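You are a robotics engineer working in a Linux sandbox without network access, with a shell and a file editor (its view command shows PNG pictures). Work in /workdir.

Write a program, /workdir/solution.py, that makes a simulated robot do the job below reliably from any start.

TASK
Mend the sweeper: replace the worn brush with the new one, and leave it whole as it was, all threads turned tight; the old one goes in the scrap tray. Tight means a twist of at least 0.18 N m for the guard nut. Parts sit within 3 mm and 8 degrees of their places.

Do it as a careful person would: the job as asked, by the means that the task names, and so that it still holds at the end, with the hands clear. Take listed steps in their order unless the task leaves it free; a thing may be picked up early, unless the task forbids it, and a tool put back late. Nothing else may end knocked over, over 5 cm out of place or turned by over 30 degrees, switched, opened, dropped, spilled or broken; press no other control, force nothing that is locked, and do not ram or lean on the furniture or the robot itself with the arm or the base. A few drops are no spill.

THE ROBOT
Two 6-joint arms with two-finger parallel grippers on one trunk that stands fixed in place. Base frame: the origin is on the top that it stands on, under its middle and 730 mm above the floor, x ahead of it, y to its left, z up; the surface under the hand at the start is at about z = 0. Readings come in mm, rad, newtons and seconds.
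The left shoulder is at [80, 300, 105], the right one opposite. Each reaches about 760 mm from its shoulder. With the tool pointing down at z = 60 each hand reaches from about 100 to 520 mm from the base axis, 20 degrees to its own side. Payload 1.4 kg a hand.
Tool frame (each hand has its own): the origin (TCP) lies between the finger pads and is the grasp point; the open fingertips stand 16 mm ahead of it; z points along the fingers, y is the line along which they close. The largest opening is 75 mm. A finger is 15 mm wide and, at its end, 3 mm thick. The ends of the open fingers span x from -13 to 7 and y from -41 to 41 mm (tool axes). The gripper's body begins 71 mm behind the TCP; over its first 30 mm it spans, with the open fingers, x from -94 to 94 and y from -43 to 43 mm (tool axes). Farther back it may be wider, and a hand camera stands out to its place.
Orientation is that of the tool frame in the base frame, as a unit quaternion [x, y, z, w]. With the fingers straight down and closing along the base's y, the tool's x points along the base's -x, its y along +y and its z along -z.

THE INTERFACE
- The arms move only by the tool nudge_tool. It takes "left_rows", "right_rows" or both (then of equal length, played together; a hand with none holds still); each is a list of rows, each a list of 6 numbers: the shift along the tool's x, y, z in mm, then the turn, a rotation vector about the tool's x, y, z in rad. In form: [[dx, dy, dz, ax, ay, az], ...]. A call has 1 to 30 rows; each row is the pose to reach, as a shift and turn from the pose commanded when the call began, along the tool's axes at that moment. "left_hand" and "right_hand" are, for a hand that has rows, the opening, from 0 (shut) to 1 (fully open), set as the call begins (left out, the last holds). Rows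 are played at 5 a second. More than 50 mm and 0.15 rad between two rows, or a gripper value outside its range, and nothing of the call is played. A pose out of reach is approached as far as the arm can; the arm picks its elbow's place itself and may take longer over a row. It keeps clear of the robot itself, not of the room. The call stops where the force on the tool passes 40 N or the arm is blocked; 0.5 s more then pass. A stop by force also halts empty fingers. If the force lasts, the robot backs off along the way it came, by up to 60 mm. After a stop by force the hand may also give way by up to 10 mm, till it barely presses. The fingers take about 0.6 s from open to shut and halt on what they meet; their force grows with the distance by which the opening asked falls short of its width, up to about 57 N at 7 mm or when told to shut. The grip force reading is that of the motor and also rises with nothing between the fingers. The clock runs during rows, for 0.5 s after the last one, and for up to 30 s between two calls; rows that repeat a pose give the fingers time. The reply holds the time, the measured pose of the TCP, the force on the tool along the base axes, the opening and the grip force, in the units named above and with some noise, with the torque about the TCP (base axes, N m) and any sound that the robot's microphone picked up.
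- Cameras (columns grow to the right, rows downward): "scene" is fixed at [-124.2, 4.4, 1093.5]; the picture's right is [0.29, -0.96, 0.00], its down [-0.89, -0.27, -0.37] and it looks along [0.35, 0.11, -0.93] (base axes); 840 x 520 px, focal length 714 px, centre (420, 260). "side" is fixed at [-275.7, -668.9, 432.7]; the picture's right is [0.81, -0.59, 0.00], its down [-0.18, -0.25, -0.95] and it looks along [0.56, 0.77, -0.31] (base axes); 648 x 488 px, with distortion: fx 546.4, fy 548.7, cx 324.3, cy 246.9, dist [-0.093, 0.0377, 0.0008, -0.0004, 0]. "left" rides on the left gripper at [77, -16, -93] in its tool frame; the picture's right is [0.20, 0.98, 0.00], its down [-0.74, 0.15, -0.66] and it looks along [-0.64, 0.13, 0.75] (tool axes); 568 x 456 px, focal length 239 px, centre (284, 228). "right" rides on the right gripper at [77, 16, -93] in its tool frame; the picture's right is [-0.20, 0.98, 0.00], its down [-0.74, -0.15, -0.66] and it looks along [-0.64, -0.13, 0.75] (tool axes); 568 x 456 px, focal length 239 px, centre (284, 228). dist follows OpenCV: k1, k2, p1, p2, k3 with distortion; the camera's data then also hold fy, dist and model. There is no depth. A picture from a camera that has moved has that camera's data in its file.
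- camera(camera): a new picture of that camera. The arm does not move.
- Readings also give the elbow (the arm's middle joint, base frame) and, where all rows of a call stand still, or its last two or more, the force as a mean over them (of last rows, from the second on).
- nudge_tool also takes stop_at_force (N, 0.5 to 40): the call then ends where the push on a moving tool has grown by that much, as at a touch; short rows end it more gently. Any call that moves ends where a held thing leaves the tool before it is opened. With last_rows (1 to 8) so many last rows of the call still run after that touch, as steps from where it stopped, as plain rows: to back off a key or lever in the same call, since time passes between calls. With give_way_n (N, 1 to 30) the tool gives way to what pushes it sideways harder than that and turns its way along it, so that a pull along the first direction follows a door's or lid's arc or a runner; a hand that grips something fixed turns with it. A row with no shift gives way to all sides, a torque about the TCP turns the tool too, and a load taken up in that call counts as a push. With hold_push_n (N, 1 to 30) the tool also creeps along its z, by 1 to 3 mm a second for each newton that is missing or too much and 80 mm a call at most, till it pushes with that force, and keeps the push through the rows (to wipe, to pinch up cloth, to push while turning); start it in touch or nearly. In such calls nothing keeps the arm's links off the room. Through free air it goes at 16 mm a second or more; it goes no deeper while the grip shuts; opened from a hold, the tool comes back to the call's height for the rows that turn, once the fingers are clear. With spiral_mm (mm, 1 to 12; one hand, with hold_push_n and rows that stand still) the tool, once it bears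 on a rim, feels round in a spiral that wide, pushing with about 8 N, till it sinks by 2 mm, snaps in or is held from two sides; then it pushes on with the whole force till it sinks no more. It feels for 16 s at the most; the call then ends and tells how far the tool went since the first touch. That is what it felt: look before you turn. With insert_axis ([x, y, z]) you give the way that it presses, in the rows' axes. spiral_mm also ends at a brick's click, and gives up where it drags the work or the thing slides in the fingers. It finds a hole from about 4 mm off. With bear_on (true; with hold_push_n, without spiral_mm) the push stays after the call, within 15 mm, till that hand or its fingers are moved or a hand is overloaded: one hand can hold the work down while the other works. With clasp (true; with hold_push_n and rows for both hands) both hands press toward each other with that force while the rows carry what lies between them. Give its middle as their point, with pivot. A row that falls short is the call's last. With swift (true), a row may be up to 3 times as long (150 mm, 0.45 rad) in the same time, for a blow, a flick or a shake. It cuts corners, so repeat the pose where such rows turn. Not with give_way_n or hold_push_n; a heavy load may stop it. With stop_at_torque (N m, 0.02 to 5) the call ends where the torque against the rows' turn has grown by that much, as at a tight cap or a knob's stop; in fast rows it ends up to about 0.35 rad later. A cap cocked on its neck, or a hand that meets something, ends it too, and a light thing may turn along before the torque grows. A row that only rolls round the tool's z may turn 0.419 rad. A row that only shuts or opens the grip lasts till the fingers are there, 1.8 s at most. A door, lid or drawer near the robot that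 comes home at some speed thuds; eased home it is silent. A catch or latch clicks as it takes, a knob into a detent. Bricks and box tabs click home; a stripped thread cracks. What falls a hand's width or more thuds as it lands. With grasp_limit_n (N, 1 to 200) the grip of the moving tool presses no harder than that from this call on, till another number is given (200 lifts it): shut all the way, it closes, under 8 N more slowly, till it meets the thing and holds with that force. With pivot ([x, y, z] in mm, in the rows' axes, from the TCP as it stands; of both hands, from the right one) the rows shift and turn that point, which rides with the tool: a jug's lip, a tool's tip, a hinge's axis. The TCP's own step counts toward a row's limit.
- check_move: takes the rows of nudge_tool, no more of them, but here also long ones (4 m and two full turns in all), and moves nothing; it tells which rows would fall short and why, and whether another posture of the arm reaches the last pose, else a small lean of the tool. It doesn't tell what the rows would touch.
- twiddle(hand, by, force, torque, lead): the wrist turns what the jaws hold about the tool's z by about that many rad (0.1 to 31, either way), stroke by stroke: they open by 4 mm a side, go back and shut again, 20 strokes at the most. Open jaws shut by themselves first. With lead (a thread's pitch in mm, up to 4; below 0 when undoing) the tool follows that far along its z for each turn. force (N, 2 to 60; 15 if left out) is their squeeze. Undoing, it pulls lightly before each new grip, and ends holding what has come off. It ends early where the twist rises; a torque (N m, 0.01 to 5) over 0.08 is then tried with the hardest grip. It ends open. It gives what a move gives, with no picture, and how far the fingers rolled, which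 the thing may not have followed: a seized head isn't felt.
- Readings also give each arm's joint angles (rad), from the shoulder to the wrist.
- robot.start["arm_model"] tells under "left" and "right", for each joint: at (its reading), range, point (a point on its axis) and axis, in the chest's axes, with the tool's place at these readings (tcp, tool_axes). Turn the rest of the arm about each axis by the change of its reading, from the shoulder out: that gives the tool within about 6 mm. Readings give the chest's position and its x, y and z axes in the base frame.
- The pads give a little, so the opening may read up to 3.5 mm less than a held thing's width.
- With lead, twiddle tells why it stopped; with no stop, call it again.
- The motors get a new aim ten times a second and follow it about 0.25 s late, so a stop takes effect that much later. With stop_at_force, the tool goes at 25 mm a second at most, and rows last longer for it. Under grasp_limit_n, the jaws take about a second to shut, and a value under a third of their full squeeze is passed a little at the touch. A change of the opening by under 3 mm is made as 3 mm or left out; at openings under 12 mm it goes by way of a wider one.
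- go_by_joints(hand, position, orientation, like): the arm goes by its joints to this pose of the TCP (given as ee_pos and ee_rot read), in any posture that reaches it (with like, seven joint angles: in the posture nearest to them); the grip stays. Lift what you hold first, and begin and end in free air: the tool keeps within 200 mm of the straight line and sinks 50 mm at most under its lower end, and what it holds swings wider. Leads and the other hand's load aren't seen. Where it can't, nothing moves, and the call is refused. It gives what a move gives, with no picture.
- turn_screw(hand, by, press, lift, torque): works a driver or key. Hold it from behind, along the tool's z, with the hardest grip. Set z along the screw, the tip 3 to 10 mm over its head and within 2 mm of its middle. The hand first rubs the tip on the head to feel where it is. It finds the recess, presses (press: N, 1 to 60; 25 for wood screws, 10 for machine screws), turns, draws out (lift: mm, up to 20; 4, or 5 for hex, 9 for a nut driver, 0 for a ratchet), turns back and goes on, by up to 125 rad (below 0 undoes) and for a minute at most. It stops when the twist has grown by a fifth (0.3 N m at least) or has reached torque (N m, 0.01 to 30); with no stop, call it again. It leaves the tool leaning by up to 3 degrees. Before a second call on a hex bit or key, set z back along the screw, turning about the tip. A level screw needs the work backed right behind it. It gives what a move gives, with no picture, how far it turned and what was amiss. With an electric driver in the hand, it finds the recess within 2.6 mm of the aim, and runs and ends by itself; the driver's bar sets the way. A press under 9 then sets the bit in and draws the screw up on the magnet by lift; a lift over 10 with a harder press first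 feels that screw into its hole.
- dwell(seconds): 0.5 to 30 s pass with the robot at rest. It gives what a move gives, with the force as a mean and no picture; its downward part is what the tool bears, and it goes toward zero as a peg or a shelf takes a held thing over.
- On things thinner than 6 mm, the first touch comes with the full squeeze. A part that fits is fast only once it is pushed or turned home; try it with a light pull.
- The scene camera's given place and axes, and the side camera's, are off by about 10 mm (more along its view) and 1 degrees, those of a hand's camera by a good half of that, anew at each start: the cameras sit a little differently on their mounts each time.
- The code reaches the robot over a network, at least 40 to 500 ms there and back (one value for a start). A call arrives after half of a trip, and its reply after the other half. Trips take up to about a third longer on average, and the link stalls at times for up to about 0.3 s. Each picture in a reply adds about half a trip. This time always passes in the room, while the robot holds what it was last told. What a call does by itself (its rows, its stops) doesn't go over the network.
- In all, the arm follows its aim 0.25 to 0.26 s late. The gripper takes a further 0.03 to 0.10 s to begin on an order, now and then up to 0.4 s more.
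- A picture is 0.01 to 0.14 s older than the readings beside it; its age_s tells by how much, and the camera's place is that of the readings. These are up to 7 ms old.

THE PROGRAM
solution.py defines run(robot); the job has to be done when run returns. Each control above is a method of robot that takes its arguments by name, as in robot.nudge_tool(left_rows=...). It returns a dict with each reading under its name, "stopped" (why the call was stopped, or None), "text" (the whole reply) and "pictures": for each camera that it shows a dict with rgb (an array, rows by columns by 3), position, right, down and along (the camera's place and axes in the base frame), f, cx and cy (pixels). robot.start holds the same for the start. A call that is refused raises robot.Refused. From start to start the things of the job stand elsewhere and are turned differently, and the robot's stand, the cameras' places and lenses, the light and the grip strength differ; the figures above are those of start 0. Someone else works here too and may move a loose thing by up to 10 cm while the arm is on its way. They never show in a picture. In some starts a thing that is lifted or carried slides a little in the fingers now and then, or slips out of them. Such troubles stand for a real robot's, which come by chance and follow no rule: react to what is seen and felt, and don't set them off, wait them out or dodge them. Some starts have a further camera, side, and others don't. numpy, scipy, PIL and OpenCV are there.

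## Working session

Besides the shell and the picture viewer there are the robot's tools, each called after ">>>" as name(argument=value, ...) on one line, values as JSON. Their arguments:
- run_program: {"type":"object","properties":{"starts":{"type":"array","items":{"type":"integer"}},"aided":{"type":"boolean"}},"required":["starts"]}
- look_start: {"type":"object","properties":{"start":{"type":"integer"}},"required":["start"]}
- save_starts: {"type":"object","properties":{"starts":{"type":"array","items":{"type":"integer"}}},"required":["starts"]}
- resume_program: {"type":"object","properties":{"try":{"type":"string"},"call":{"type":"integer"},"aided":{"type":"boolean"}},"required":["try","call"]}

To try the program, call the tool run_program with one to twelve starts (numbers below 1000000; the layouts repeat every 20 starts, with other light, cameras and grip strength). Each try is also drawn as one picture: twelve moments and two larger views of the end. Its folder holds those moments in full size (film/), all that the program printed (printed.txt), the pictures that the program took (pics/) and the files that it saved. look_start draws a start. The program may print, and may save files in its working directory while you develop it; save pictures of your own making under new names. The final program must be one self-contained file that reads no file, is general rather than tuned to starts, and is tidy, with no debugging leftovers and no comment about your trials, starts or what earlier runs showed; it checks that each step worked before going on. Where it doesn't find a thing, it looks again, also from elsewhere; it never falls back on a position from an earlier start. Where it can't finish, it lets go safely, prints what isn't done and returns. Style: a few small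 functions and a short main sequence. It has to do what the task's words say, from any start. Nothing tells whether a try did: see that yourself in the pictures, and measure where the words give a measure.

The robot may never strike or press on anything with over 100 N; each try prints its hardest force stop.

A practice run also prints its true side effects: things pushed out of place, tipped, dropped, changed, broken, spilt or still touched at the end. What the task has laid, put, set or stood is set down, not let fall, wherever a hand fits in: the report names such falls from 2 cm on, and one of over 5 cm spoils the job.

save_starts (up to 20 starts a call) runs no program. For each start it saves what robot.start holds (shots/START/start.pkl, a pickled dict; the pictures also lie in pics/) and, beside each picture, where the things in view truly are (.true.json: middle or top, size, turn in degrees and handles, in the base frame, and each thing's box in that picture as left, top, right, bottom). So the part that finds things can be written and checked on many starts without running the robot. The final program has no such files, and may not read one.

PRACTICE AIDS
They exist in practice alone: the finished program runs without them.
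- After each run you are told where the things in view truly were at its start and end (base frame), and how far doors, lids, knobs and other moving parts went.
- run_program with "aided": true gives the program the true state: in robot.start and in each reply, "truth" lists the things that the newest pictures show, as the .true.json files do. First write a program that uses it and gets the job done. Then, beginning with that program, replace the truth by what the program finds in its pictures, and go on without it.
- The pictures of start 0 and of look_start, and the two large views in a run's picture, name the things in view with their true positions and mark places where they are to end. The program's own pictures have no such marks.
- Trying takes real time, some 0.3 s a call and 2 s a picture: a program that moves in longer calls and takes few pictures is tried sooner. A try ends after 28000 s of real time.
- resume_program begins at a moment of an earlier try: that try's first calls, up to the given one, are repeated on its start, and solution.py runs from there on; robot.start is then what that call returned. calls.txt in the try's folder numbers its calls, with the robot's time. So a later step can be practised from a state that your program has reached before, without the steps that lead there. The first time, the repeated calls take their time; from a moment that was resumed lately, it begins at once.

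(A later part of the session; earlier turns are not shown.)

>>> run_program(starts=[20,21,22,23,24,26,27,28,29,30,32,39], aided=true)

```text
start 20: the program ran to its end; ended at 249 s after 92 calls; force stops 0; side effects: none; picture: runs/011_start20/film.png
truly, at the start (base frame, mm): brush middle [294.0, -236.0, 25.0], turned -102.0 degrees; brush guard middle [300.0, 90.0, 77.0], turned -90.0 degrees; guard nut middle [300.0, 187.0, 87.0], turned -90.0 degrees; guard nut middle [300.0, -7.0, 87.0], turned -90.0 degrees; worn brush middle [300.0, 90.0, 67.0], turned -90.0 degrees; scrap tray top [210.0, 410.0, 4.0], turned -90.0 degrees; left drive wheel middle [268.0, 232.0, 67.0], turned to -0.0 degrees (shut 0.0, open 360.0); brush holder middle [293.0, -236.0, 13.0], turned -12.0 degrees; service leaflet middle [502.0, 459.0, 133.0], turned -86.0 degrees; upturned sweeper middle [300.0, 90.0, 49.0], turned -90.0 degrees; scrap tray middle [210.0, 410.0, 15.0], turned -90.0 degrees; right drive wheel middle [268.0, -52.0, 67.0], turned to -0.0 degrees (shut 0.0, open 360.0); desk lamp middle [520.0, -699.0, 258.0], turned -30.0 degrees
truly, at the end (base frame, mm): brush middle [294.0, -236.0, 25.0], turned -102.0 degrees; brush guard middle [299.0, 90.0, 77.0], turned -90.0 degrees; guard nut middle [257.0, 169.0, 82.0], turned -49.0 degrees; guard nut middle [300.0, -7.0, 87.0], turned -90.0 degrees; worn brush middle [300.0, 90.0, 66.0], turned -90.0 degrees; scrap tray top [210.0, 410.0, 4.0], turned -90.0 degrees; left drive wheel middle [267.0, 232.0, 67.0], turned to 0.0 degrees (shut 0.0, open 360.0); scrap tray middle [210.0, 410.0, 15.0], turned -90.0 degrees; brush holder middle [293.0, -236.0, 13.0], turned -12.0 degrees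; upturned sweeper middle [299.0, 90.0, 49.0], turned -90.0 degrees; right drive wheel middle [268.0, -52.0, 67.0], turned to 0.0 degrees (shut 0.0, open 360.0); service leaflet middle [502.0, 459.0, 133.0], turned -86.0 degrees; cube bin middle [210.0, -720.0, 93.0], turned -90.0 degrees
truly, parts that move: left drive wheel turns from 0 (shut) to 360 (open) degrees: -0 at the start, -0 to -0 on the way, 0 at the end; right drive wheel turns from 0 (shut) to 360 (open) degrees: -0 at the start, -0 to -0 on the way, 0 at the end
Trouble: the left nut slipped out (forced at 4/16)
Trouble: the left nut wasn't where it had been
Trouble: the left nut wasn't where it had been
Trouble: the left nut wasn't where it had been
Trouble: the left nut wasn't where it had been
Trouble: the left nut wasn't where it had been
Trouble: the left nut wasn't where it had been
Trouble: the left nut wasn't where it had been
Not done: take off the left nut; take off the right nut; take off the guard; put the worn brush in the scrap tray; put in the new brush

start 21: the program ran to its end; ended at 1148 s after 584 calls; force stops 1, the hardest at 40 N; side effects: none; picture: runs/011_start21/film.png
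truly, at the start (base frame, mm): brush middle [382.0, -344.0, 25.0], turned -96.0 degrees; brush guard middle [400.0, -60.0, 77.0], turned -90.0 degrees; guard nut middle [400.0, 37.0, 87.0], turned -90.0 degrees; guard nut middle [400.0, -157.0, 87.0], turned -90.0 degrees; worn brush middle [400.0, -60.0, 67.0], turned -90.0 degrees; scrap tray top [310.0, 260.0, 4.0], turned -90.0 degrees; right drive wheel middle [368.0, -202.0, 67.0], turned to -0.0 degrees (shut 0.0, open 360.0); brush holder middle [382.0, -344.0, 13.0], turned -6.0 degrees; scrap tray middle [310.0, 260.0, 15.0], turned -90.0 degrees; service leaflet middle [590.0, 309.0, 133.0], turned -91.0 degrees; left drive wheel middle [368.0, 82.0, 67.0], turned to -0.0 degrees (shut 0.0, open 360.0); upturned sweeper middle [400.0, -60.0, 49.0], turned -90.0 degrees
truly, at the end (base frame, mm): brush middle [744.0, -355.0, 17.0], turned -97.0 degrees; brush guard middle [329.0, -62.0, 77.0], turned -91.0 degrees; guard nut middle [271.0, -4.0, 78.0], turned -60.0 degrees; guard nut middle [269.0, -120.0, 78.0], turned 61.0 degrees; worn brush middle [311.0, 258.0, 21.0], turned -91.0 degrees; scrap tray top [310.0, 260.0, 4.0], turned -90.0 degrees; scrap tray middle [310.0, 260.0, 15.0], turned -90.0 degrees; right drive wheel middle [361.0, -204.0, 67.0], turned to -0.0 degrees (shut 0.0, open 360.0); brush holder middle [382.0, -344.0, 13.0], turned -6.0 degrees; left drive wheel middle [365.0, 80.0, 67.0], turned to -0.0 degrees (shut 0.0, open 360.0); upturned sweeper middle [395.0, -63.0, 49.0], turned -91.0 degrees; service leaflet middle [590.0, 309.0, 133.0], turned -91.0 degrees
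truly, parts that move: right drive wheel turns from 0 (shut) to 360 (open) degrees: -0 at the start, -0 to -0 on the way, -0 at the end; left drive wheel turns from 0 (shut) to 360 (open) degrees: -0 at the start, -0 to -0 on the way, -0 at the end
Trouble: the right nut slipped out (forced at 1/14)
Trouble: the right arm stopped in row 1 (right hand): the force on the tool passed its limit at 40 N (the readings are from after the stop); the commanded pose is now the measured one
Trouble: the right arm stopped in row 16 (right hand): the held thing left the tool; the commanded pose is now the measured one
Trouble: the right arm stopped in row 16 (right hand): the held thing left the tool; the commanded pose is now the measured one
Trouble: the right arm stopped in row 16 (right hand): the held thing left the tool; the commanded pose is now the measured one
Trouble: the right arm stopped in row 16 (right hand): the held thing left the tool; the commanded pose is now the measured one
Trouble: the right arm stopped in row 16 (right hand): the held thing left the tool; the commanded pose is now the measured one
Trouble: the guard slipped out
Trouble: the worn brush slipped out (forced at 3/17)
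Trouble: the new brush slipped out (forced at 7/14)
Trouble: the new brush wasn't found
Trouble: the new brush wasn't found
Trouble: the new brush wasn't found
Trouble: the new brush wasn't found
Trouble: the new brush wasn't found
Trouble: the new brush wasn't found
Trouble: the new brush wasn't found
Not done: put in the new brush

start 22: the program ran to its end; ended at 511 s after 234 calls; force stops 0; side effects: none; picture: runs/011_start22/film.png
truly, at the start (base frame, mm): brush middle [276.0, -305.0, 25.0], turned -109.0 degrees; brush guard middle [300.0, 40.0, 77.0], turned -90.0 degrees; guard nut middle [300.0, 137.0, 87.0], turned -90.0 degrees; guard nut middle [300.0, -57.0, 87.0], turned -90.0 degrees; worn brush middle [300.0, 40.0, 67.0], turned -90.0 degrees; scrap tray top [210.0, 360.0, 4.0], turned -90.0 degrees; brush holder middle [275.0, -305.0, 13.0], turned -19.0 degrees; service leaflet middle [527.0, 414.0, 133.0], turned -88.0 degrees; left drive wheel middle [268.0, 182.0, 67.0], turned to -0.0 degrees (shut 0.0, open 360.0); scrap tray middle [210.0, 360.0, 15.0], turned -90.0 degrees; right drive wheel middle [268.0, -102.0, 67.0], turned to -0.0 degrees (shut 0.0, open 360.0); upturned sweeper middle [300.0, 40.0, 49.0], turned -90.0 degrees; desk lamp middle [520.0, -749.0, 258.0], turned -30.0 degrees
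truly, at the end (base frame, mm): brush middle [276.0, -305.0, 25.0], turned -109.0 degrees; brush guard middle [254.0, 40.0, 77.0], turned -90.0 degrees; guard nut middle [174.0, 97.0, 78.0], turned -79.0 degrees; guard nut middle [173.0, -22.0, 78.0], turned -43.0 degrees; worn brush middle [300.0, 41.0, 66.0], turned -90.0 degrees; scrap tray top [210.0, 360.0, 4.0], turned -90.0 degrees; scrap tray middle [210.0, 360.0, 15.0], turned -90.0 degrees; brush holder middle [275.0, -305.0, 13.0], turned -19.0 degrees; left drive wheel middle [268.0, 182.0, 67.0], turned to -0.0 degrees (shut 0.0, open 360.0); right drive wheel middle [268.0, -102.0, 67.0], turned to -0.0 degrees (shut 0.0, open 360.0); service leaflet middle [527.0, 414.0, 133.0], turned -88.0 degrees; upturned sweeper middle [300.0, 40.0, 49.0], turned -90.0 degrees
truly, parts that move: left drive wheel turns from 0 (shut) to 360 (open) degrees: -0 at the start, -0 to -0 on the way, -0 at the end; right drive wheel turns from 0 (shut) to 360 (open) degrees: -0 at the start, -0 to -0 on the way, -0 at the end
Trouble: the left nut slipped out (forced at 10/14)
Trouble: the guard slipped out (forced at 2/4)
Trouble: the guard wasn't free for the fingers
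Trouble: the guard wasn't free for the fingers
Trouble: the guard wasn't free for the fingers
Trouble: the guard wasn't free for the fingers
Trouble: the guard wasn't free for the fingers
Trouble: the guard wasn't free for the fingers
Trouble: the guard wasn't free for the fingers
Not done: take off the guard; put the worn brush in the scrap tray; put in the new brush

start 23: the program ran to its end; ended at 590 s after 228 calls; force stops 0; side effects: service brush worn was dropped, not set down; picture: runs/011_start23/film.png
truly, at the start (base frame, mm): brush middle [309.0, -282.0, 25.0], turned -72.0 degrees; brush guard middle [400.0, 40.0, 77.0], turned -90.0 degrees; guard nut middle [400.0, 137.0, 87.0], turned -90.0 degrees; guard nut middle [400.0, -57.0, 87.0], turned -90.0 degrees; worn brush middle [400.0, 40.0, 67.0], turned -90.0 degrees; scrap tray top [310.0, 360.0, 4.0], turned -90.0 degrees; left drive wheel middle [368.0, 182.0, 67.0], turned to -0.0 degrees (shut 0.0, open 360.0); brush holder middle [308.0, -282.0, 13.0], turned 18.0 degrees; scrap tray middle [310.0, 360.0, 15.0], turned -90.0 degrees; right drive wheel middle [368.0, -102.0, 67.0], turned to -0.0 degrees (shut 0.0, open 360.0); service leaflet middle [616.0, 410.0, 133.0], turned -89.0 degrees; upturned sweeper middle [400.0, 40.0, 49.0], turned -90.0 degrees
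truly, at the end (base frame, mm): brush middle [309.0, -282.0, 25.0], turned -72.0 degrees; brush guard middle [336.0, 38.0, 77.0], turned -90.0 degrees; guard nut middle [273.0, 97.0, 78.0], turned -104.0 degrees; guard nut middle [276.0, -17.0, 78.0], turned 24.0 degrees; worn brush middle [476.0, 285.0, 17.0], turned -113.0 degrees; scrap tray top [309.0, 360.0, 4.0], turned -90.0 degrees; scrap tray middle [309.0, 360.0, 15.0], turned -90.0 degrees; brush holder middle [308.0, -282.0, 13.0], turned 18.0 degrees; left drive wheel middle [367.0, 182.0, 67.0], turned to -0.0 degrees (shut 0.0, open 360.0); right drive wheel middle [368.0, -102.0, 67.0], turned to -0.0 degrees (shut 0.0, open 360.0); upturned sweeper middle [400.0, 40.0, 49.0], turned -90.0 degrees; service leaflet middle [616.0, 410.0, 133.0], turned -89.0 degrees
truly, parts that move: left drive wheel turns from 0 (shut) to 360 (open) degrees: -0 at the start, -0 to -0 on the way, -0 at the end; right drive wheel turns from 0 (shut) to 360 (open) degrees: -0 at the start, -0 to -0 on the way, -0 at the end
Trouble: the right nut slipped out (forced at 3/15)
Trouble: the guard slipped out (forced at 2/4)
Trouble: the worn brush wasn't where it had been
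Trouble: the worn brush slipped out (forced at 11/16)
Trouble: the worn brush wasn't where it had been
Trouble: the worn brush wasn't where it had been
Trouble: the left arm can't reach [535.   1. 156.]
Trouble: the left arm can't reach [535.   1. 156.]
Trouble: the left arm can't reach [535.   1. 156.]
Trouble: the left arm can't reach [535.   1. 156.]
Not done: put the worn brush in the scrap tray; put in the new brush

start 24: the program ran to its end; ended at 686 s after 285 calls; force stops 0; side effects: none; picture: runs/011_start24/film.png
truly, at the start (base frame, mm): brush middle [257.0, -288.0, 25.0], turned -80.0 degrees; brush guard middle [400.0, -10.0, 77.0], turned -90.0 degrees; guard nut middle [400.0, 87.0, 87.0], turned -90.0 degrees; guard nut middle [400.0, -107.0, 87.0], turned -90.0 degrees; worn brush middle [400.0, -10.0, 67.0], turned -90.0 degrees; scrap tray top [310.0, 310.0, 4.0], turned -90.0 degrees; scrap tray middle [310.0, 310.0, 15.0], turned -90.0 degrees; right drive wheel middle [368.0, -152.0, 67.0], turned to -0.0 degrees (shut 0.0, open 360.0); left drive wheel middle [368.0, 132.0, 67.0], turned to -0.0 degrees (shut 0.0, open 360.0); brush holder middle [256.0, -288.0, 13.0], turned 10.0 degrees; service leaflet middle [624.0, 357.0, 133.0], turned -91.0 degrees; upturned sweeper middle [400.0, -10.0, 49.0], turned -90.0 degrees
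truly, at the end (base frame, mm): brush middle [257.0, -288.0, 25.0], turned -80.0 degrees; brush guard middle [335.0, -7.0, 77.0], turned -90.0 degrees; guard nut middle [275.0, 49.0, 78.0], turned -79.0 degrees; guard nut middle [273.0, -69.0, 78.0], turned 3.0 degrees; worn brush middle [543.0, 74.0, 89.0], turned -107.0 degrees; scrap tray top [310.0, 310.0, 4.0], turned -90.0 degrees; brush holder middle [256.0, -288.0, 13.0], turned 10.0 degrees; scrap tray middle [310.0, 310.0, 15.0], turned -90.0 degrees; right drive wheel middle [368.0, -152.0, 67.0], turned to -0.0 degrees (shut 0.0, open 360.0); left drive wheel middle [368.0, 132.0, 67.0], turned to -0.0 degrees (shut 0.0, open 360.0); upturned sweeper middle [400.0, -10.0, 49.0], turned -90.0 degrees; service leaflet middle [624.0, 357.0, 133.0], turned -91.0 degrees
truly, parts that move: right drive wheel turns from 0 (shut) to 360 (open) degrees: -0 at the start, -0 to -0 on the way, -0 at the end; left drive wheel turns from 0 (shut) to 360 (open) degrees: -0 at the start, -0 to -0 on the way, -0 at the end
Trouble: the left nut slipped out (forced at 11/13)
Trouble: the right nut slipped out (forced at 2/15)
Trouble: the guard slipped out (forced at 2/4)
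Trouble: the guard wasn't free for the fingers
Trouble: the guard wasn't free for the fingers
Trouble: the guard wasn't free for the fingers
Trouble: the guard wasn't free for the fingers
Trouble: the guard wasn't free for the fingers
Trouble: the guard wasn't free for the fingers
Trouble: the worn brush slipped out (forced at 4/17)
Trouble: the worn brush wasn't where it had been
Trouble: the left arm can't reach [539.  68. 132.]
Trouble: the left arm can't reach [538.  67. 152.]
Trouble: the left arm can't reach [538.  67. 152.]
Trouble: the left arm can't reach [538.  67. 152.]
Trouble: the left arm can't reach [538.  67. 152.]
Trouble: the left arm can't reach [538.  67. 152.]
Not done: put the worn brush in the scrap tray; put in the new brush

start 26: the program ran to its end; ended at 462 s after 185 calls; force stops 0; side effects: none; picture: runs/011_start26/film.png
truly, at the start (base frame, mm): brush middle [358.0, -401.0, 25.0], turned -120.0 degrees; brush guard middle [400.0, -110.0, 77.0], turned -90.0 degrees; guard nut middle [400.0, -13.0, 87.0], turned -90.0 degrees; guard nut middle [400.0, -207.0, 87.0], turned -90.0 degrees; worn brush middle [400.0, -110.0, 67.0], turned -90.0 degrees; scrap tray top [310.0, 210.0, 4.0], turned -90.0 degrees; right drive wheel middle [368.0, -252.0, 67.0], turned to -0.0 degrees (shut 0.0, open 360.0); scrap tray middle [310.0, 210.0, 15.0], turned -90.0 degrees; brush holder middle [358.0, -401.0, 13.0], turned -30.0 degrees; service leaflet middle [592.0, 256.0, 133.0], turned -89.0 degrees; upturned sweeper middle [400.0, -110.0, 49.0], turned -90.0 degrees; left drive wheel middle [368.0, 32.0, 67.0], turned to -0.0 degrees (shut 0.0, open 360.0)
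truly, at the end (base frame, mm): brush middle [358.0, -401.0, 25.0], turned -120.0 degrees; brush guard middle [399.0, -110.0, 77.0], turned -90.0 degrees; guard nut middle [275.0, -51.0, 78.0], turned -29.0 degrees; guard nut middle [412.0, -232.0, 85.0], turned 5.0 degrees; worn brush middle [399.0, -111.0, 66.0], turned -90.0 degrees; scrap tray top [310.0, 210.0, 4.0], turned -90.0 degrees; scrap tray middle [310.0, 210.0, 15.0], turned -90.0 degrees; right drive wheel middle [367.0, -252.0, 67.0], turned to -0.0 degrees (shut 0.0, open 360.0); brush holder middle [358.0, -401.0, 13.0], turned -30.0 degrees; upturned sweeper middle [399.0, -110.0, 49.0], turned -90.0 degrees; left drive wheel middle [368.0, 32.0, 67.0], turned to -0.0 degrees (shut 0.0, open 360.0); service leaflet middle [592.0, 256.0, 133.0], turned -89.0 degrees
truly, parts that move: right drive wheel turns from 0 (shut) to 360 (open) degrees: -0 at the start, -0 to -0 on the way, -0 at the end; left drive wheel turns from 0 (shut) to 360 (open) degrees: -0 at the start, -0 to -0 on the way, -0 at the end
Trouble: the left nut slipped out (forced at 10/14)
Trouble: the right nut slipped out (forced at 1/15)
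Trouble: the right nut wasn't between the fingers
Trouble: the right nut wasn't where it had been
Trouble: the right nut wasn't where it had been
Trouble: the right nut wasn't where it had been
Trouble: the right nut wasn't where it had been
Trouble: the right nut wasn't where it had been
Trouble: the right nut wasn't where it had been
Not done: take off the right nut; take off the guard; put the worn brush in the scrap tray; put in the new brush

start 27: the program ran to its end; ended at 647 s after 230 calls; force stops 1, the hardest at 40 N; side effects: service brush worn was dropped, not set down; picture: runs/011_start27/film.png
truly, at the start (base frame, mm): brush middle [196.0, -365.0, 25.0], turned -98.0 degrees; brush guard middle [400.0, -60.0, 77.0], turned -90.0 degrees; guard nut middle [400.0, 37.0, 87.0], turned -90.0 degrees; guard nut middle [400.0, -157.0, 87.0], turned -90.0 degrees; worn brush middle [400.0, -60.0, 67.0], turned -90.0 degrees; scrap tray top [310.0, 260.0, 4.0], turned -90.0 degrees; right drive wheel middle [368.0, -202.0, 67.0], turned to -0.0 degrees (shut 0.0, open 360.0); scrap tray middle [310.0, 260.0, 15.0], turned -90.0 degrees; left drive wheel middle [368.0, 82.0, 67.0], turned to -0.0 degrees (shut 0.0, open 360.0); service leaflet middle [629.0, 307.0, 133.0], turned -90.0 degrees; brush holder middle [196.0, -365.0, 13.0], turned -8.0 degrees; upturned sweeper middle [400.0, -60.0, 49.0], turned -90.0 degrees
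truly, at the end (base frame, mm): brush middle [196.0, -365.0, 25.0], turned -98.0 degrees; brush guard middle [336.0, -57.0, 77.0], turned -90.0 degrees; guard nut middle [274.0, -5.0, 78.0], turned -108.0 degrees; guard nut middle [275.0, -119.0, 78.0], turned -61.0 degrees; worn brush middle [505.0, 95.0, 17.0], turned -44.0 degrees; scrap tray top [310.0, 260.0, 4.0], turned -90.0 degrees; brush holder middle [196.0, -365.0, 13.0], turned -8.0 degrees; scrap tray middle [310.0, 260.0, 15.0], turned -90.0 degrees; right drive wheel middle [368.0, -202.0, 67.0], turned to -0.0 degrees (shut 0.0, open 360.0); left drive wheel middle [368.0, 82.0, 67.0], turned to -0.0 degrees (shut 0.0, open 360.0); upturned sweeper middle [400.0, -60.0, 49.0], turned -90.0 degrees; service leaflet middle [630.0, 307.0, 133.0], turned -90.0 degrees
truly, parts that move: right drive wheel turns from 0 (shut) to 360 (open) degrees: -0 at the start, -0 to -0 on the way, -0 at the end; left drive wheel turns from 0 (shut) to 360 (open) degrees: -0 at the start, -0 to -0 on the way, -0 at the end
Trouble: the worn brush slipped out (forced at 6/17)
Trouble: the worn brush wasn't where it had been
Trouble: the worn brush wasn't free for the fingers
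Trouble: the worn brush wasn't free for the fingers
Trouble: the left arm stopped in row 7 (left hand): the force on the tool passed its limit at 40 N (the readings are from after the stop); the commanded pose is now the measured one
Trouble: the worn brush wasn't free for the fingers
Trouble: the worn brush wasn't free for the fingers
Trouble: the worn brush wasn't free for the fingers
Not done: put the worn brush in the scrap tray; put in the new brush

start 28: the program ran to its end; ended at 654 s after 280 calls; force stops 0; side effects: none; picture: runs/011_start28/film.png
truly, at the start (base frame, mm): brush middle [231.0, -351.0, 25.0], turned -89.0 degrees; brush guard middle [350.0, -10.0, 77.0], turned -90.0 degrees; guard nut middle [350.0, 87.0, 87.0], turned -90.0 degrees; guard nut middle [350.0, -107.0, 87.0], turned -90.0 degrees; worn brush middle [350.0, -10.0, 67.0], turned -90.0 degrees; scrap tray top [260.0, 310.0, 4.0], turned -90.0 degrees; service leaflet middle [521.0, 356.0, 133.0], turned -87.0 degrees; right drive wheel middle [318.0, -152.0, 67.0], turned to -0.0 degrees (shut 0.0, open 360.0); scrap tray middle [260.0, 310.0, 15.0], turned -90.0 degrees; left drive wheel middle [318.0, 132.0, 67.0], turned to -0.0 degrees (shut 0.0, open 360.0); brush holder middle [230.0, -351.0, 13.0], turned 1.0 degrees; upturned sweeper middle [350.0, -10.0, 49.0], turned -90.0 degrees
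truly, at the end (base frame, mm): brush middle [349.0, -10.0, 66.0], turned -90.0 degrees; brush guard middle [280.0, -6.0, 77.0], turned -91.0 degrees; guard nut middle [223.0, 48.0, 78.0], turned -101.0 degrees; guard nut middle [221.0, -74.0, 78.0], turned -78.0 degrees; worn brush middle [260.0, 312.0, 21.0], turned -90.0 degrees; scrap tray top [260.0, 310.0, 4.0], turned -90.0 degrees; brush holder middle [231.0, -350.0, 13.0], turned 1.0 degrees; scrap tray middle [260.0, 310.0, 15.0], turned -90.0 degrees; right drive wheel middle [316.0, -153.0, 67.0], turned to 0.2 degrees (shut 0.0, open 360.0); left drive wheel middle [317.0, 131.0, 67.0], turned to 0.0 degrees (shut 0.0, open 360.0); service leaflet middle [521.0, 356.0, 133.0], turned -87.0 degrees; upturned sweeper middle [349.0, -11.0, 49.0], turned -90.0 degrees
truly, parts that move: right drive wheel turns from 0 (shut) to 360 (open) degrees: -0 at the start, -0 to 0.2 on the way, 0.2 at the end; left drive wheel turns from 0 (shut) to 360 (open) degrees: -0 at the start, -0 to -0 on the way, 0 at the end
Trouble: the left nut slipped out (forced at 11/15)
Trouble: the worn brush slipped out (forced at 3/17)
Trouble: the new brush slipped out (forced at 15/18)
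The sweeper is mended.

start 29: the program ran to its end; ended at 606 s after 266 calls; force stops 0; side effects: none; picture: runs/011_start29/film.png
truly, at the start (base frame, mm): brush middle [401.0, -297.0, 25.0], turned -57.0 degrees; brush guard middle [400.0, 40.0, 77.0], turned -90.0 degrees; guard nut middle [400.0, 137.0, 87.0], turned -90.0 degrees; guard nut middle [400.0, -57.0, 87.0], turned -90.0 degrees; worn brush middle [400.0, 40.0, 67.0], turned -90.0 degrees; scrap tray top [310.0, 360.0, 4.0], turned -90.0 degrees; brush holder middle [401.0, -298.0, 13.0], turned 33.0 degrees; left drive wheel middle [368.0, 182.0, 67.0], turned to -0.0 degrees (shut 0.0, open 360.0); scrap tray middle [310.0, 360.0, 15.0], turned -90.0 degrees; right drive wheel middle [368.0, -102.0, 67.0], turned to -0.0 degrees (shut 0.0, open 360.0); service leaflet middle [603.0, 405.0, 133.0], turned -88.0 degrees; upturned sweeper middle [400.0, 40.0, 49.0], turned -90.0 degrees
truly, at the end (base frame, mm): brush middle [399.0, 40.0, 66.0], turned -90.0 degrees; brush guard middle [337.0, 36.0, 77.0], turned -90.0 degrees; guard nut middle [272.0, 98.0, 78.0], turned -93.0 degrees; guard nut middle [272.0, -22.0, 78.0], turned -58.0 degrees; worn brush middle [308.0, 361.0, 21.0], turned 90.0 degrees; scrap tray top [310.0, 360.0, 4.0], turned -90.0 degrees; scrap tray middle [310.0, 360.0, 15.0], turned -90.0 degrees; left drive wheel middle [367.0, 181.0, 67.0], turned to -0.0 degrees (shut 0.0, open 360.0); brush holder middle [402.0, -297.0, 13.0], turned 33.0 degrees; right drive wheel middle [367.0, -103.0, 67.0], turned to -0.0 degrees (shut 0.0, open 360.0); upturned sweeper middle [399.0, 39.0, 49.0], turned -90.0 degrees; service leaflet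 middle [603.0, 405.0, 133.0], turned -88.0 degrees
truly, parts that move: left drive wheel turns from 0 (shut) to 360 (open) degrees: -0 at the start, -0 to -0 on the way, -0 at the end; right drive wheel turns from 0 (shut) to 360 (open) degrees: -0 at the start, -0 to -0 on the way, -0 at the end
Trouble: the worn brush slipped out (forced at 4/17)
Trouble: the new brush slipped out (forced at 8/10)
The sweeper is mended.

start 30: the program ran to its end; ended at 644 s after 280 calls; force stops 0; side effects: none; picture: runs/011_start30/film.png
truly, at the start (base frame, mm): brush middle [402.0, -371.0, 25.0], turned -72.0 degrees; brush guard middle [400.0, -60.0, 77.0], turned -90.0 degrees; guard nut middle [400.0, 37.0, 87.0], turned -90.0 degrees; guard nut middle [400.0, -157.0, 87.0], turned -90.0 degrees; worn brush middle [400.0, -60.0, 67.0], turned -90.0 degrees; scrap tray top [310.0, 260.0, 4.0], turned -90.0 degrees; right drive wheel middle [368.0, -202.0, 67.0], turned to -0.0 degrees (shut 0.0, open 360.0); brush holder middle [402.0, -371.0, 13.0], turned 18.0 degrees; scrap tray middle [310.0, 260.0, 15.0], turned -90.0 degrees; service leaflet middle [612.0, 305.0, 133.0], turned -90.0 degrees; left drive wheel middle [368.0, 82.0, 67.0], turned to -0.0 degrees (shut 0.0, open 360.0); upturned sweeper middle [400.0, -60.0, 49.0], turned -90.0 degrees
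truly, at the end (base frame, mm): brush middle [398.0, -60.0, 66.0], turned -90.0 degrees; brush guard middle [335.0, -57.0, 77.0], turned -90.0 degrees; guard nut middle [269.0, -3.0, 78.0], turned -93.0 degrees; guard nut middle [271.0, -124.0, 78.0], turned -61.0 degrees; worn brush middle [311.0, 261.0, 21.0], turned -90.0 degrees; scrap tray top [310.0, 260.0, 4.0], turned -90.0 degrees; right drive wheel middle [366.0, -203.0, 67.0], turned to 0.0 degrees (shut 0.0, open 360.0); scrap tray middle [310.0, 260.0, 15.0], turned -90.0 degrees; brush holder middle [401.0, -371.0, 13.0], turned 18.0 degrees; left drive wheel middle [367.0, 81.0, 67.0], turned to 0.0 degrees (shut 0.0, open 360.0); upturned sweeper middle [399.0, -61.0, 49.0], turned -90.0 degrees; service leaflet middle [612.0, 305.0, 133.0], turned -90.0 degrees
truly, parts that move: right drive wheel turns from 0 (shut) to 360 (open) degrees: -0 at the start, -0 to -0 on the way, 0 at the end; left drive wheel turns from 0 (shut) to 360 (open) degrees: -0 at the start, -0 to -0 on the way, 0 at the end
Trouble: the worn brush slipped out (forced at 3/17)
Trouble: the worn brush wasn't where it had been
Trouble: the worn brush wasn't where it had been
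Trouble: the new brush slipped out (forced at 11/16)
Trouble: the new brush didn't stay where it was put
The sweeper is mended.

start 32: the program ran to its end; ended at 729 s after 285 calls; force stops 0; side effects: none; picture: runs/011_start32/film.png
truly, at the start (base frame, mm): brush middle [230.0, -356.0, 25.0], turned -69.0 degrees; brush guard middle [350.0, -10.0, 77.0], turned -90.0 degrees; guard nut middle [350.0, 87.0, 87.0], turned -90.0 degrees; guard nut middle [350.0, -107.0, 87.0], turned -90.0 degrees; worn brush middle [350.0, -10.0, 67.0], turned -90.0 degrees; scrap tray top [260.0, 310.0, 4.0], turned -90.0 degrees; right drive wheel middle [318.0, -152.0, 67.0], turned to -0.0 degrees (shut 0.0, open 360.0); scrap tray middle [260.0, 310.0, 15.0], turned -90.0 degrees; service leaflet middle [572.0, 356.0, 133.0], turned -89.0 degrees; left drive wheel middle [318.0, 132.0, 67.0], turned to -0.0 degrees (shut 0.0, open 360.0); brush holder middle [230.0, -356.0, 13.0], turned 21.0 degrees; upturned sweeper middle [350.0, -10.0, 49.0], turned -90.0 degrees
truly, at the end (base frame, mm): brush middle [348.0, -10.0, 66.0], turned -90.0 degrees; brush guard middle [283.0, -9.0, 77.0], turned -90.0 degrees; guard nut middle [222.0, 48.0, 78.0], turned -93.0 degrees; guard nut middle [222.0, -70.0, 78.0], turned -47.0 degrees; worn brush middle [259.0, 282.0, 21.0], turned -88.0 degrees; scrap tray top [260.0, 310.0, 4.0], turned -90.0 degrees; brush holder middle [230.0, -356.0, 13.0], turned 21.0 degrees; scrap tray middle [260.0, 310.0, 15.0], turned -90.0 degrees; right drive wheel middle [317.0, -153.0, 67.0], turned to 0.3 degrees (shut 0.0, open 360.0); left drive wheel middle [316.0, 131.0, 67.0], turned to -0.0 degrees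 (shut 0.0, open 360.0); service leaflet middle [572.0, 356.0, 133.0], turned -89.0 degrees; upturned sweeper middle [348.0, -11.0, 49.0], turned -90.0 degrees
truly, parts that move: right drive wheel turns from 0 (shut) to 360 (open) degrees: -0 at the start, -0 to 0.3 on the way, 0.3 at the end; left drive wheel turns from 0 (shut) to 360 (open) degrees: -0 at the start, -0 to -0 on the way, -0 at the end
Trouble: the left nut slipped out (forced at 13/15)
Trouble: the worn brush slipped out (forced at 8/17)
Trouble: the worn brush wasn't where it had been
Trouble: the left arm stopped in row 1 (left hand): the held thing left the tool; the commanded pose is now the measured one
Trouble: the new brush slipped out (forced at 6/9)
The sweeper is mended.

start 39: the program ran to its end; ended at 771 s after 331 calls; force stops 0; side effects: none; picture: runs/011_start39/film.png
truly, at the start (base frame, mm): brush middle [229.0, -389.0, 25.0], turned -55.0 degrees; brush guard middle [400.0, -60.0, 77.0], turned -90.0 degrees; guard nut middle [400.0, 37.0, 87.0], turned -90.0 degrees; guard nut middle [400.0, -157.0, 87.0], turned -90.0 degrees; worn brush middle [400.0, -60.0, 67.0], turned -90.0 degrees; scrap tray top [310.0, 260.0, 4.0], turned -90.0 degrees; right drive wheel middle [368.0, -202.0, 67.0], turned to -0.0 degrees (shut 0.0, open 360.0); scrap tray middle [310.0, 260.0, 15.0], turned -90.0 degrees; service leaflet middle [612.0, 307.0, 133.0], turned -94.0 degrees; left drive wheel middle [368.0, 82.0, 67.0], turned to -0.0 degrees (shut 0.0, open 360.0); brush holder middle [228.0, -389.0, 13.0], turned 35.0 degrees; upturned sweeper middle [400.0, -60.0, 49.0], turned -90.0 degrees
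truly, at the end (base frame, mm): brush middle [400.0, -59.0, 66.0], turned 90.0 degrees; brush guard middle [334.0, -59.0, 77.0], turned -90.0 degrees; guard nut middle [275.0, -1.0, 78.0], turned -122.0 degrees; guard nut middle [275.0, -119.0, 78.0], turned -52.0 degrees; worn brush middle [313.0, 260.0, 21.0], turned -91.0 degrees; scrap tray top [310.0, 260.0, 4.0], turned -90.0 degrees; brush holder middle [225.0, -385.0, 13.0], turned 37.0 degrees; scrap tray middle [310.0, 260.0, 15.0], turned -90.0 degrees; right drive wheel middle [368.0, -202.0, 67.0], turned to 0.0 degrees (shut 0.0, open 360.0); left drive wheel middle [368.0, 82.0, 67.0], turned to 0.0 degrees (shut 0.0, open 360.0); upturned sweeper middle [400.0, -60.0, 49.0], turned -90.0 degrees; service leaflet middle [613.0, 307.0, 133.0], turned -94.0 degrees
truly, parts that move: right drive wheel turns from 0 (shut) to 360 (open) degrees: -0 at the start, -0 to -0 on the way, 0 at the end; left drive wheel turns from 0 (shut) to 360 (open) degrees: -0 at the start, -0 to -0 on the way, 0 at the end
Trouble: something was in the way of the left nut
Trouble: something was in the way of the left nut
Trouble: the right nut slipped out (forced at 12/14)
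Trouble: the guard slipped out (forced at 1/4)
Trouble: the worn brush slipped out (forced at 13/17)
Trouble: the new brush slipped out (forced at 3/13)
The sweeper is mended.
```

```bash
cd /workdir && L(){ grep -v '^  \[' runs/011_start$1/dbg.txt | grep -v 'refit.*False' | grep -A$3 -m1 "$2" | cut -c1-170; }; echo == 20; L 20 'forced' 22; echo == 26; L 26 'right nut slipped' 36
```

```text
== 20
TROUBLE 59 the left nut slipped out (forced at 4/16)
look 6 l 207 0.79 surprise [-1.   0.2 -0.7] [-0.1 -0.  -0.4] at [-125.1  130.1  170.3]
  refit left nut True 32 0.65 [-14.2  -3.3 -12.5] [-1.6  0.5 -0. ] at [-62.2  88.5  99.4] [ -0.9   1.5 -82.2]
  refit left nut True 57 0.81 [ 5.8 -9.4  0.2] [-0. -0.  0.] at [  11.6 -111.7   78.2] [-0.  -0.  -0.9]
  refit left nut True 37 0.7 [ 9.2 -5.1  0.1] [-0.  0.  0.] at [128.1   0.4  78.1] [-0.   0.  -0.9]
  locate left nut [128.1   0.4  78.1] [-0.   0.  -0.9]
grip left nut [(np.float64(0.48), 'l', '[-0.  -5.5 12.9] [-119.3  119.3   15.7]')]
look 7 l 216 0.96 surprise [ 1.5 -1.8  0. ] [-0.   0.4 -0. ] at [120.5   4.1 143. ]
  locate left nut False
TROUBLE 63 the left nut wasn't where it had been
look 8 l 336 0.91 surprise [-0.6  0.6 -0.4] [ 0.   0.3 -0.2] at [ 42.1  49.9 168.1]
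  refit left nut True 62 0.89 [-4.   1.   8.5] [-0.8  0.5  0. ] at [  0.1 -97.4  86.5] [-0.8  0.5 -0.9]
  refit left nut True 59 0.84 [-11.1  18.5   7.6] [-1.2 -0.3 -0. ] at [  0.5 -98.6  85.6] [-1.2 -0.3 -0.9]
  locate left nut False
look 9 l 244 0.84 surprise [-0.1 -0.3  0.4] [-0.5 -0.3  0.1] at [-94.9 216.  171. ]
  refit left nut True 49 0.7 [-6.2  6.   3.9] [ 1.8 -0.7 -0. ] at [122.    6.5  82. ] [ 1.8 -0.8 -0.9]
  refit left nut True 53 0.76 [-3.3  2.5  7.1] [1.8 0.5 0. ] at [115.8  10.   85.1] [ 1.8  0.4 -0.9]
  refit left nut True 44 0.63 [ 2.3 -8.6  6.4] [-3.  -7.3 -0. ] at [-44.7  81.2  84.4] [-3.  -7.3 -0.9]
  refit left nut True 48 0.69 [-8.8 -5.1 -0. ] [ 0. -0. -0.] at [130.6   2.2  78. ] [ 0.  -0.  -0.9]
  refit left nut True 46 0.66 [-10.4  15.1  -0.1] [ 0. -0.  0.] at [130.8   2.   77.9] [ 0.  -0.  -0.9]
  locate left nut [115.8  10.   85.1] [ 1.8  0.4 -0.9]
grip left nut [(np.float64(0.47), 'l', '[-0.  -5.5 12.9] [-119.3  119.3   15.7]')]
look 10 l 247 0.95 surprise [ 0.9  1.6 -0.7] [0.4 0.2 0.1] at [109.9  15.1 148.9]
== 26
TROUBLE 144 the right nut slipped out (forced at 1/15)
look 18 r 271 0.78 surprise [-0.2 -3.  -1.9] [ 0.2 -0.1  0.2] at [-118.  -118.2  168.4]
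  refit right nut True 44 0.81 [-6.2 -4.1  0.3] [ 1.8 -8.   0. ] at [  -6.2 -101.1   87.3] [ 1.8 -8.   0. ]
  refit right nut True 64 0.91 [-3.3 -6.6 -0.1] [-0.  0. -0.] at [-124.5   58.6   77.9] [-0.   0.  -3.5]
  refit right nut True 65 0.93 [ 4.  11.8  0. ] [-0.  0. -0.] at [-124.5   58.5   78. ] [-0.   0.  -3.5]
  refit right nut True 42 0.71 [-14.7  -6.2   1.4] [ 2.7 -3.5  0. ] at [  3.4 -99.4  79.4] [ 2.6 -3.6 -3.5]
  locate right nut [  -6.2 -101.1   87.3] [ 1.8 -8.   0. ]
strokes [ 15. -74.  74.]
look 19 r 265 0.85 surprise [-0.9  1.3 -2.1] [ 0.1 -0.4  0.5] at [ -8.5 -99.6 136.2]
strokes [ 15. -74.  74.]
look 20 r 346 0.91 surprise [ 0.8 -1.4  0.6] [-0.2 -0.1 -0.2] at [   0.4 -104.4  126.8]
look 21 r 243 0.87 surprise [-0.4  0.1 -1.6] [ 0.2 -0.1 -0. ] at [ -3.9 -99.7 123.9]
look 22 r 183 0.86 surprise [0.4 1.5 1.2] [-0.   0.1  0.1] at [ -1.8 -94.1 126.4]
  TRUE [('guard nut', [405.0, -220.0, 92.0], 58.0, 28)]
TROUBLE 157 the right nut wasn't between the fingers
  TRUE [('guard nut', [412.0, -232.0, 85.0], 5.0, 90)]
look 23 r 275 0.82 surprise [-0.9 -1.8  1. ] [-0.   0.1 -0.3] at [ -99.8 -125.   167.9]
  locate right nut False
look 24 r 273 0.86 surprise [ 0.8  0.8 -0.7] [ 0.1 -0.2  0.1] at [-219.3 -194.2  169.5]
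  refit right nut True 52 0.74 [13.8  6.1  0.3] [ 0. -0.  0.] at [129.1  -1.8  78.3] [ 0.  -0.  -3.5]
  refit right nut True 51 0.73 [-3.9 -1.   0.1] [ 0. -0. -0.] at [129.9  -1.4  78.1] [ 0.  -0.  -3.5]
  refit right nut True 51 0.73 [-21.1  -9.7  -0.1] [ 0. -0. -0.] at [131.4  -0.9  77.9] [ 0.  -0.  -3.5]
  locate right nut [129.1  -1.8  78.3] [ 0.  -0.  -3.5]
grip right nut [(np.float64(0.44), 'r', '[-0.  -6.9 12.5] [-113.4  113.4   25.1]')]
look 25 r 163 0.94 surprise [-1.4  1.1 -2.9] [-0.4  0.6 -0. ] at [122.3  -7.  141.7]
  locate right nut False
TROUBLE 164 the right nut wasn't where it had been
look 26 r 333 0.9 surprise [ 0.8 -0.6  0.6] [-0.1 -0.3 -0.4] at [-38.9 -66.9 165.7]
  refit right nut True 45 0.64 [-8.7 -3.6  5.7] [-1.7  0.1 -0. ] at [120.2  -4.9  84. ] [-1.7  0.2 -3.5]
  refit right nut True 46 0.66 [-3.1 -2.3  7.6] [-1.3  0.9 -0. ] at [117.5  -5.7  85.6] [-1.3  1.  -3.5]
  locate right nut [117.5  -5.7  85.6] [-1.3  1.  -3.5]
grip right nut [(np.float64(0.44), 'r', '[-0.  -6.9 12.5] [-113.4  113.4   25.1]')]
look 27 r 180 0.88 surprise [-1.8  3.1 -0.4] [-0.3  0.2  0.3] at [110.1 -10.5 149.5]
  locate right nut False
TROUBLE 168 the right nut wasn't where it had been
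look 28 r 335 0.89 surprise [ 0.6 -1.6  0.3] [ 0.3 -0.1 -0.3] at [-39.3 -64.5 166.9]
  refit right nut True 44 0.63 [-2.  -0.9  1.2] [-1.   1.6 -0. ] at [115.5  -6.4  86.9] [-2.2  2.5 -3.5]
```

```bash
cd /workdir && grep -A32 -m1 'right nut slipped' runs/011_start21/dbg.txt | grep -v 'refit.*False' | sed 's/right joints allow[^]]*]//' | cut -c1-230; grep -B4 'TROUBLE.*row 16' runs/011_start21/dbg.txt | head -12 | sed 's/right joints allow[^]]*]//' | cut -c1-260; echo; grep -B14 'TROUBLE.*guard slipped' runs/011_start21/dbg.txt | grep -E '^  \[|pick|TRUE' | sed 's/right joints allow[^]]*]//' | cut -c1-200;  grep -B22 -m1 'TROUBLE.*guard slipped' runs/010_start2/dbg.txt | grep -E '^  \[|pick' | sed 's/right joints allow[^]]*]//' | cut -c1-150
```

```text
TROUBLE 121 the right nut slipped out (forced at 1/14)
  [122] {'right_rows': '12x[31.97, 89.05, -52.56, 0.25, -0.01, 1.02]'} t=322.8 p=[287.5, -194.4, 169.5] F=[0.7, 1.5, 0.9] M=[-0.02, -0.02, 0.0] w=17.2 g=0.0 
  [123] {'camera': 'right'}
look 13 r 256 0.81 surprise [ 0.   0.8 -0.2] [ 0.  -0.3  0.3] at [-112.  -133.5  170.6]
  refit right nut True 35 0.71 [  2.3 -18.4  -3.5] [ 1.4 -2.2  0. ] at [ -25.1 -108.6  103.7] [ 1.4 -2.3 -3.1]
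  refit right nut True 38 0.75 [-5.9 -4.6 -0. ] [ 0. -0. -0.] at [  -5.9 -101.6   87. ] [ 0. -0. -0.]
  refit right nut True 67 0.96 [-3.  -8.6  0.1] [ 0.  0. -0.] at [-125.2   57.3   78.1] [ 0.  -0.  -0.4]
  refit right nut True 39 0.75 [-8.2 -5.9  2.5] [ 4.  -2.7  0. ] at [  2.2 -98.7  80.5] [ 4.  -2.7 -0.4]
  refit right nut True 67 0.96 [8.1 8.  0.2] [ 0.  0. -0.] at [-125.2   57.2   78.2] [ 0.  -0.  -0.4]
  locate right nut [  2.2 -98.7  80.5] [ 4.  -2.7 -0.4]
strokes [ 15. -74.  74.]
  [124] {'right_hand': 0.59, 'right_rows': '7x[-105.0, -22.17, 55.43, 0.01, -0.02, 0.05]'} t=326.1 p=[391.8, -163.5, 136.7] F=[-1.1, -0.7, -0.8] M=[0.02, 0.02, 0.0] w=44.1 g=0.0 
  [125] {'camera': 'right'}
look 14 r 299 0.86 surprise [-0.5 -1.2 -0.5] [-0.   0.1  0.1] at [  -8.2 -100.1  138.6]
strokes [ 15. -74.  74.]
  [126] {'right_rows': '15x[-3.0, -4.44, 9.9, -0.33, -0.01, -1.25]'} t=330.0 p=[401.4, -165.4, 128.5] F=[0.2, -0.4, 0.0] M=[0.0, -0.01, -0.04] w=44.1 g=0.0 
  [127] {'camera': 'right'}
look 15 r 388 0.94 surprise [ 1.8 -1.  -0. ] [-0.2 -0.3 -0.2] at [   0.8 -103.5  129.7]
  [128] {'right_rows': '15x[-4.32, 7.03, 2.0, 0.33, 0.0, 1.24]'} t=333.8 p=[395.1, -162.1, 124.4] F=[1.3, 0.5, -0.1] M=[0.01, 0.03, 0.0] w=44.1 g=0.1 
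  [129] {'camera': 'right'}
look 16 r 299 0.9 surprise [-0.6 -0.4 -1.1] [0.2 0.1 0.2] at [  -3.7 -100.8  125.7]
  [130] {'right_rows': '15x[-4.57, 5.42, 0.23, 0.34, -0.0, 1.26]'} t=337.5 p=[396.0, -154.5, 128.4] F=[-0.9, -0.2, -1.1] M=[0.03, 0.03, 0.04] w=44.1 g=0.1 
  [144] {'right_rows': '11x[0.05, -0.23, 6.69, 0.0, -0.0, 0.0]'} t=361.7 p=[395.0, -156.2, 119.0] F=[-0.5, -0.5, -1.2] M=[0.01, 0.0, 0.02] w=44.1 g=0.0  stops so far: 1, the hardest at 40 N
  [145] {'right_rows': '4x[3.29, 0.41, 15.65, -0.0, 0.0, -0.0]'} t=363.2 p=[396.1, -156.1, 103.2] F=[2.0, 0.5, 1.2] M=[-0.02, 0.0, -0.01] w=44.1 g=0.1  stops so far: 1, the hardest at 40 N
  [146] {'swift': False, 'right_hand': 0.23, 'right_rows': '24x[-10.03, -2.09, 1.68, -0.67, -0.01, -2.51]'} t=367.8 p=[414.7, -150.8, 103.0] F=[0.5, 0.4, 0.7] M=[0.04, -0.01, -0.01] w=17.9 g=0.1  stops so far: 1, the hardest at 40 N stopped in row 16 (right ha
  TRUE [('guard nut', [398.0, -158.0, 93.0], -23.0, 0), ('worn brush', [398.0, -62.0, 66.0], -90.0, 11)]
TROUBLE 146 the right arm stopped in row 16 (right hand): the held thing left the tool; the commanded pose is now the measured one
--
look 25 r 204 0.91 surprise [-0.1  1.2  0.6] [ 0.1 -0.1  0. ] at [ -6.3 -96.  129. ]
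  [156] {'right_rows': '11x[0.48, -0.46, 6.55, 0.0, 0.0, 0.0]'} t=384.8 p=[391.2, -158.0, 120.2] F=[1.0, 1.2, 0.4] M=[0.01, 0.03, 0.02] w=44.1 g=0.0  stops so far: 1, the hardest at 40 N
  [157] {'right_rows': '4x[3.28, 0.39, 15.65, -0.0, -0.0, -0.0]'} t=386.2 p=[392.6, -157.0, 106.1] F=[0.9, -0.3, -0.4] M=[0.01, 0.02, -0.04] w=44.1 g=0.1  stops so far: 1, the hardest at 40 N
  [158] {'swift': False, 'right_hand': 0.23, 'right_rows': '24x[-9.99, -2.17, 1.66, -0.67, -0.01, -2.51]'} t=390.6 p=[411.1, -151.6, 106.8] F=[-0.6, 0.7, -0.1] M=[0.0, -0.04, 0.06] w=17.9 g=0.0  stops so far: 1, the hardest at 40 N stopped in row 16 (right han
TROUBLE 158 the right arm stopped in row 16 (right hand): the held thing left the tool; the commanded pose is now the measured one
--

  [224] {'camera': 'right'}
  [225] {'right_rows': '11x[-2.14, -0.13, -2.53, 0.0, -0.0, -0.0]'} t=509.9 p=[394.9, -70.2, 102.3] F=[0.8, -0.5, 0.5] M=[0.0, 0.03, -0.01] w=74.9 g=0.0  stops so far: 1, the hardest at 40 N
  [226] {'right_rows': '15x[5.29, -0.86, 13.47, -0.0, 0.0, -0.0]'} t=513.5 p=[394.7, -70.6, 89.7] F=[-0.8, 0.5, 0.2] M=[0.01, -0.01, -0.01] w=74.9 g=0.1  stops so far: 1, the hardest at 40 N
  [227] {'right_hand': 0.66, 'right_rows': '4x[0.0, 0.0, 0.0, -0.0, -0.0, 0.0]'} t=515.1 p=[395.0, -70.9, 89.7] F=[-0.7, -0.7, -0.7] M=[0.01, -0.01, 0.01] w=56.9 g=54.9  stops so far: 1, the hardest a
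pick guard 56.9 54.9 [ 0.1  0.6 -0.6] [-0.6  0.5  0. ]
  [228] {'camera': 'right'}
  [229] {'stop_at_force': 14, 'right_rows': '7x[-8.2, 1.89, -21.55, -0.01, 0.01, 0.0]'} t=516.7 p=[395.8, -71.7, 106.0] F=[-1.7, -2.1, -2.1] M=[-0.02, -0.04, -0.03] w=49.9 g=0.0  stops so far: 1, the 
  TRUE [('brush guard', [394.0, -62.0, 77.0], -91.0, 0), ('guard nut', [271.0, -4.0, 78.0], -60.0, 0), ('worn brush', [395.0, -63.0, 66.0], -90.0, 11), ('upturned sweeper', [395.0, -63.0, 49.0], -91.0
  [225] {'right_rows': '11x[0.16, -1.04, 0.75, -0.0, -0.0, 0.0]'} t=502.4 p=[231.6, 52.7, 116.4] F=[0.3, -0.6, -0.1] M=[-0.02, -0.01, 0.02] w=74.9 g=0
  [226] {'right_rows': '15x[4.15, 0.52, 13.9, 0.0, -0.0, -0.0]'} t=505.9 p=[231.9, 52.0, 101.0] F=[0.0, -0.6, 0.7] M=[0.01, 0.0, 0.02] w=74.9 g=0.0 
  [227] {'right_hand': 0.66, 'right_rows': '4x[-0.0, 0.0, 0.0, 0.0, -0.0, 0.0]'} t=507.5 p=[231.8, 52.1, 101.1] F=[-0.1, 0.6, 0.1] M=[-0.02, 0.0, -0.0
pick guard 56.7 59.6 [-0.8  0.7 -1.2] [-0.1  0.5 -0.4]
  [228] {'camera': 'right'}
  [229] {'stop_at_force': 14, 'right_rows': '6x[-7.49, -0.17, -23.14, -0.0, 0.01, -0.01]'} t=509.4 p=[231.2, 49.8, 125.3] F=[-0.9, -1.8, -0.6] M=[0.03
  [230] {'right_rows': '1x[-0.58, 0.12, -8.43, -0.01, 0.01, -0.0]'} t=510.1 p=[230.5, 48.9, 134.7] F=[-0.4, -0.6, -0.8] M=[0.02, 0.0, -0.04] w=56.7 g=
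  [231] {'right_rows': '4x[5.72, -67.16, 2.08, 0.01, 0.0, 0.0]'} t=511.5 p=[296.7, 47.8, 133.6] F=[-1.2, -1.8, -0.5] M=[0.0, -0.01, -0.01] w=58.0 g=0.
  [232] {'camera': 'right'}
  [233] {'right_rows': '12x[2.05, 1.04, 8.08, -0.0, 0.0, -0.0]'} t=512.3 p=[297.3, 47.1, 133.9] F=[0.4, -0.6, -0.4] M=[-0.04, 0.0, 0.0] w=49.9 g=0.1  
```

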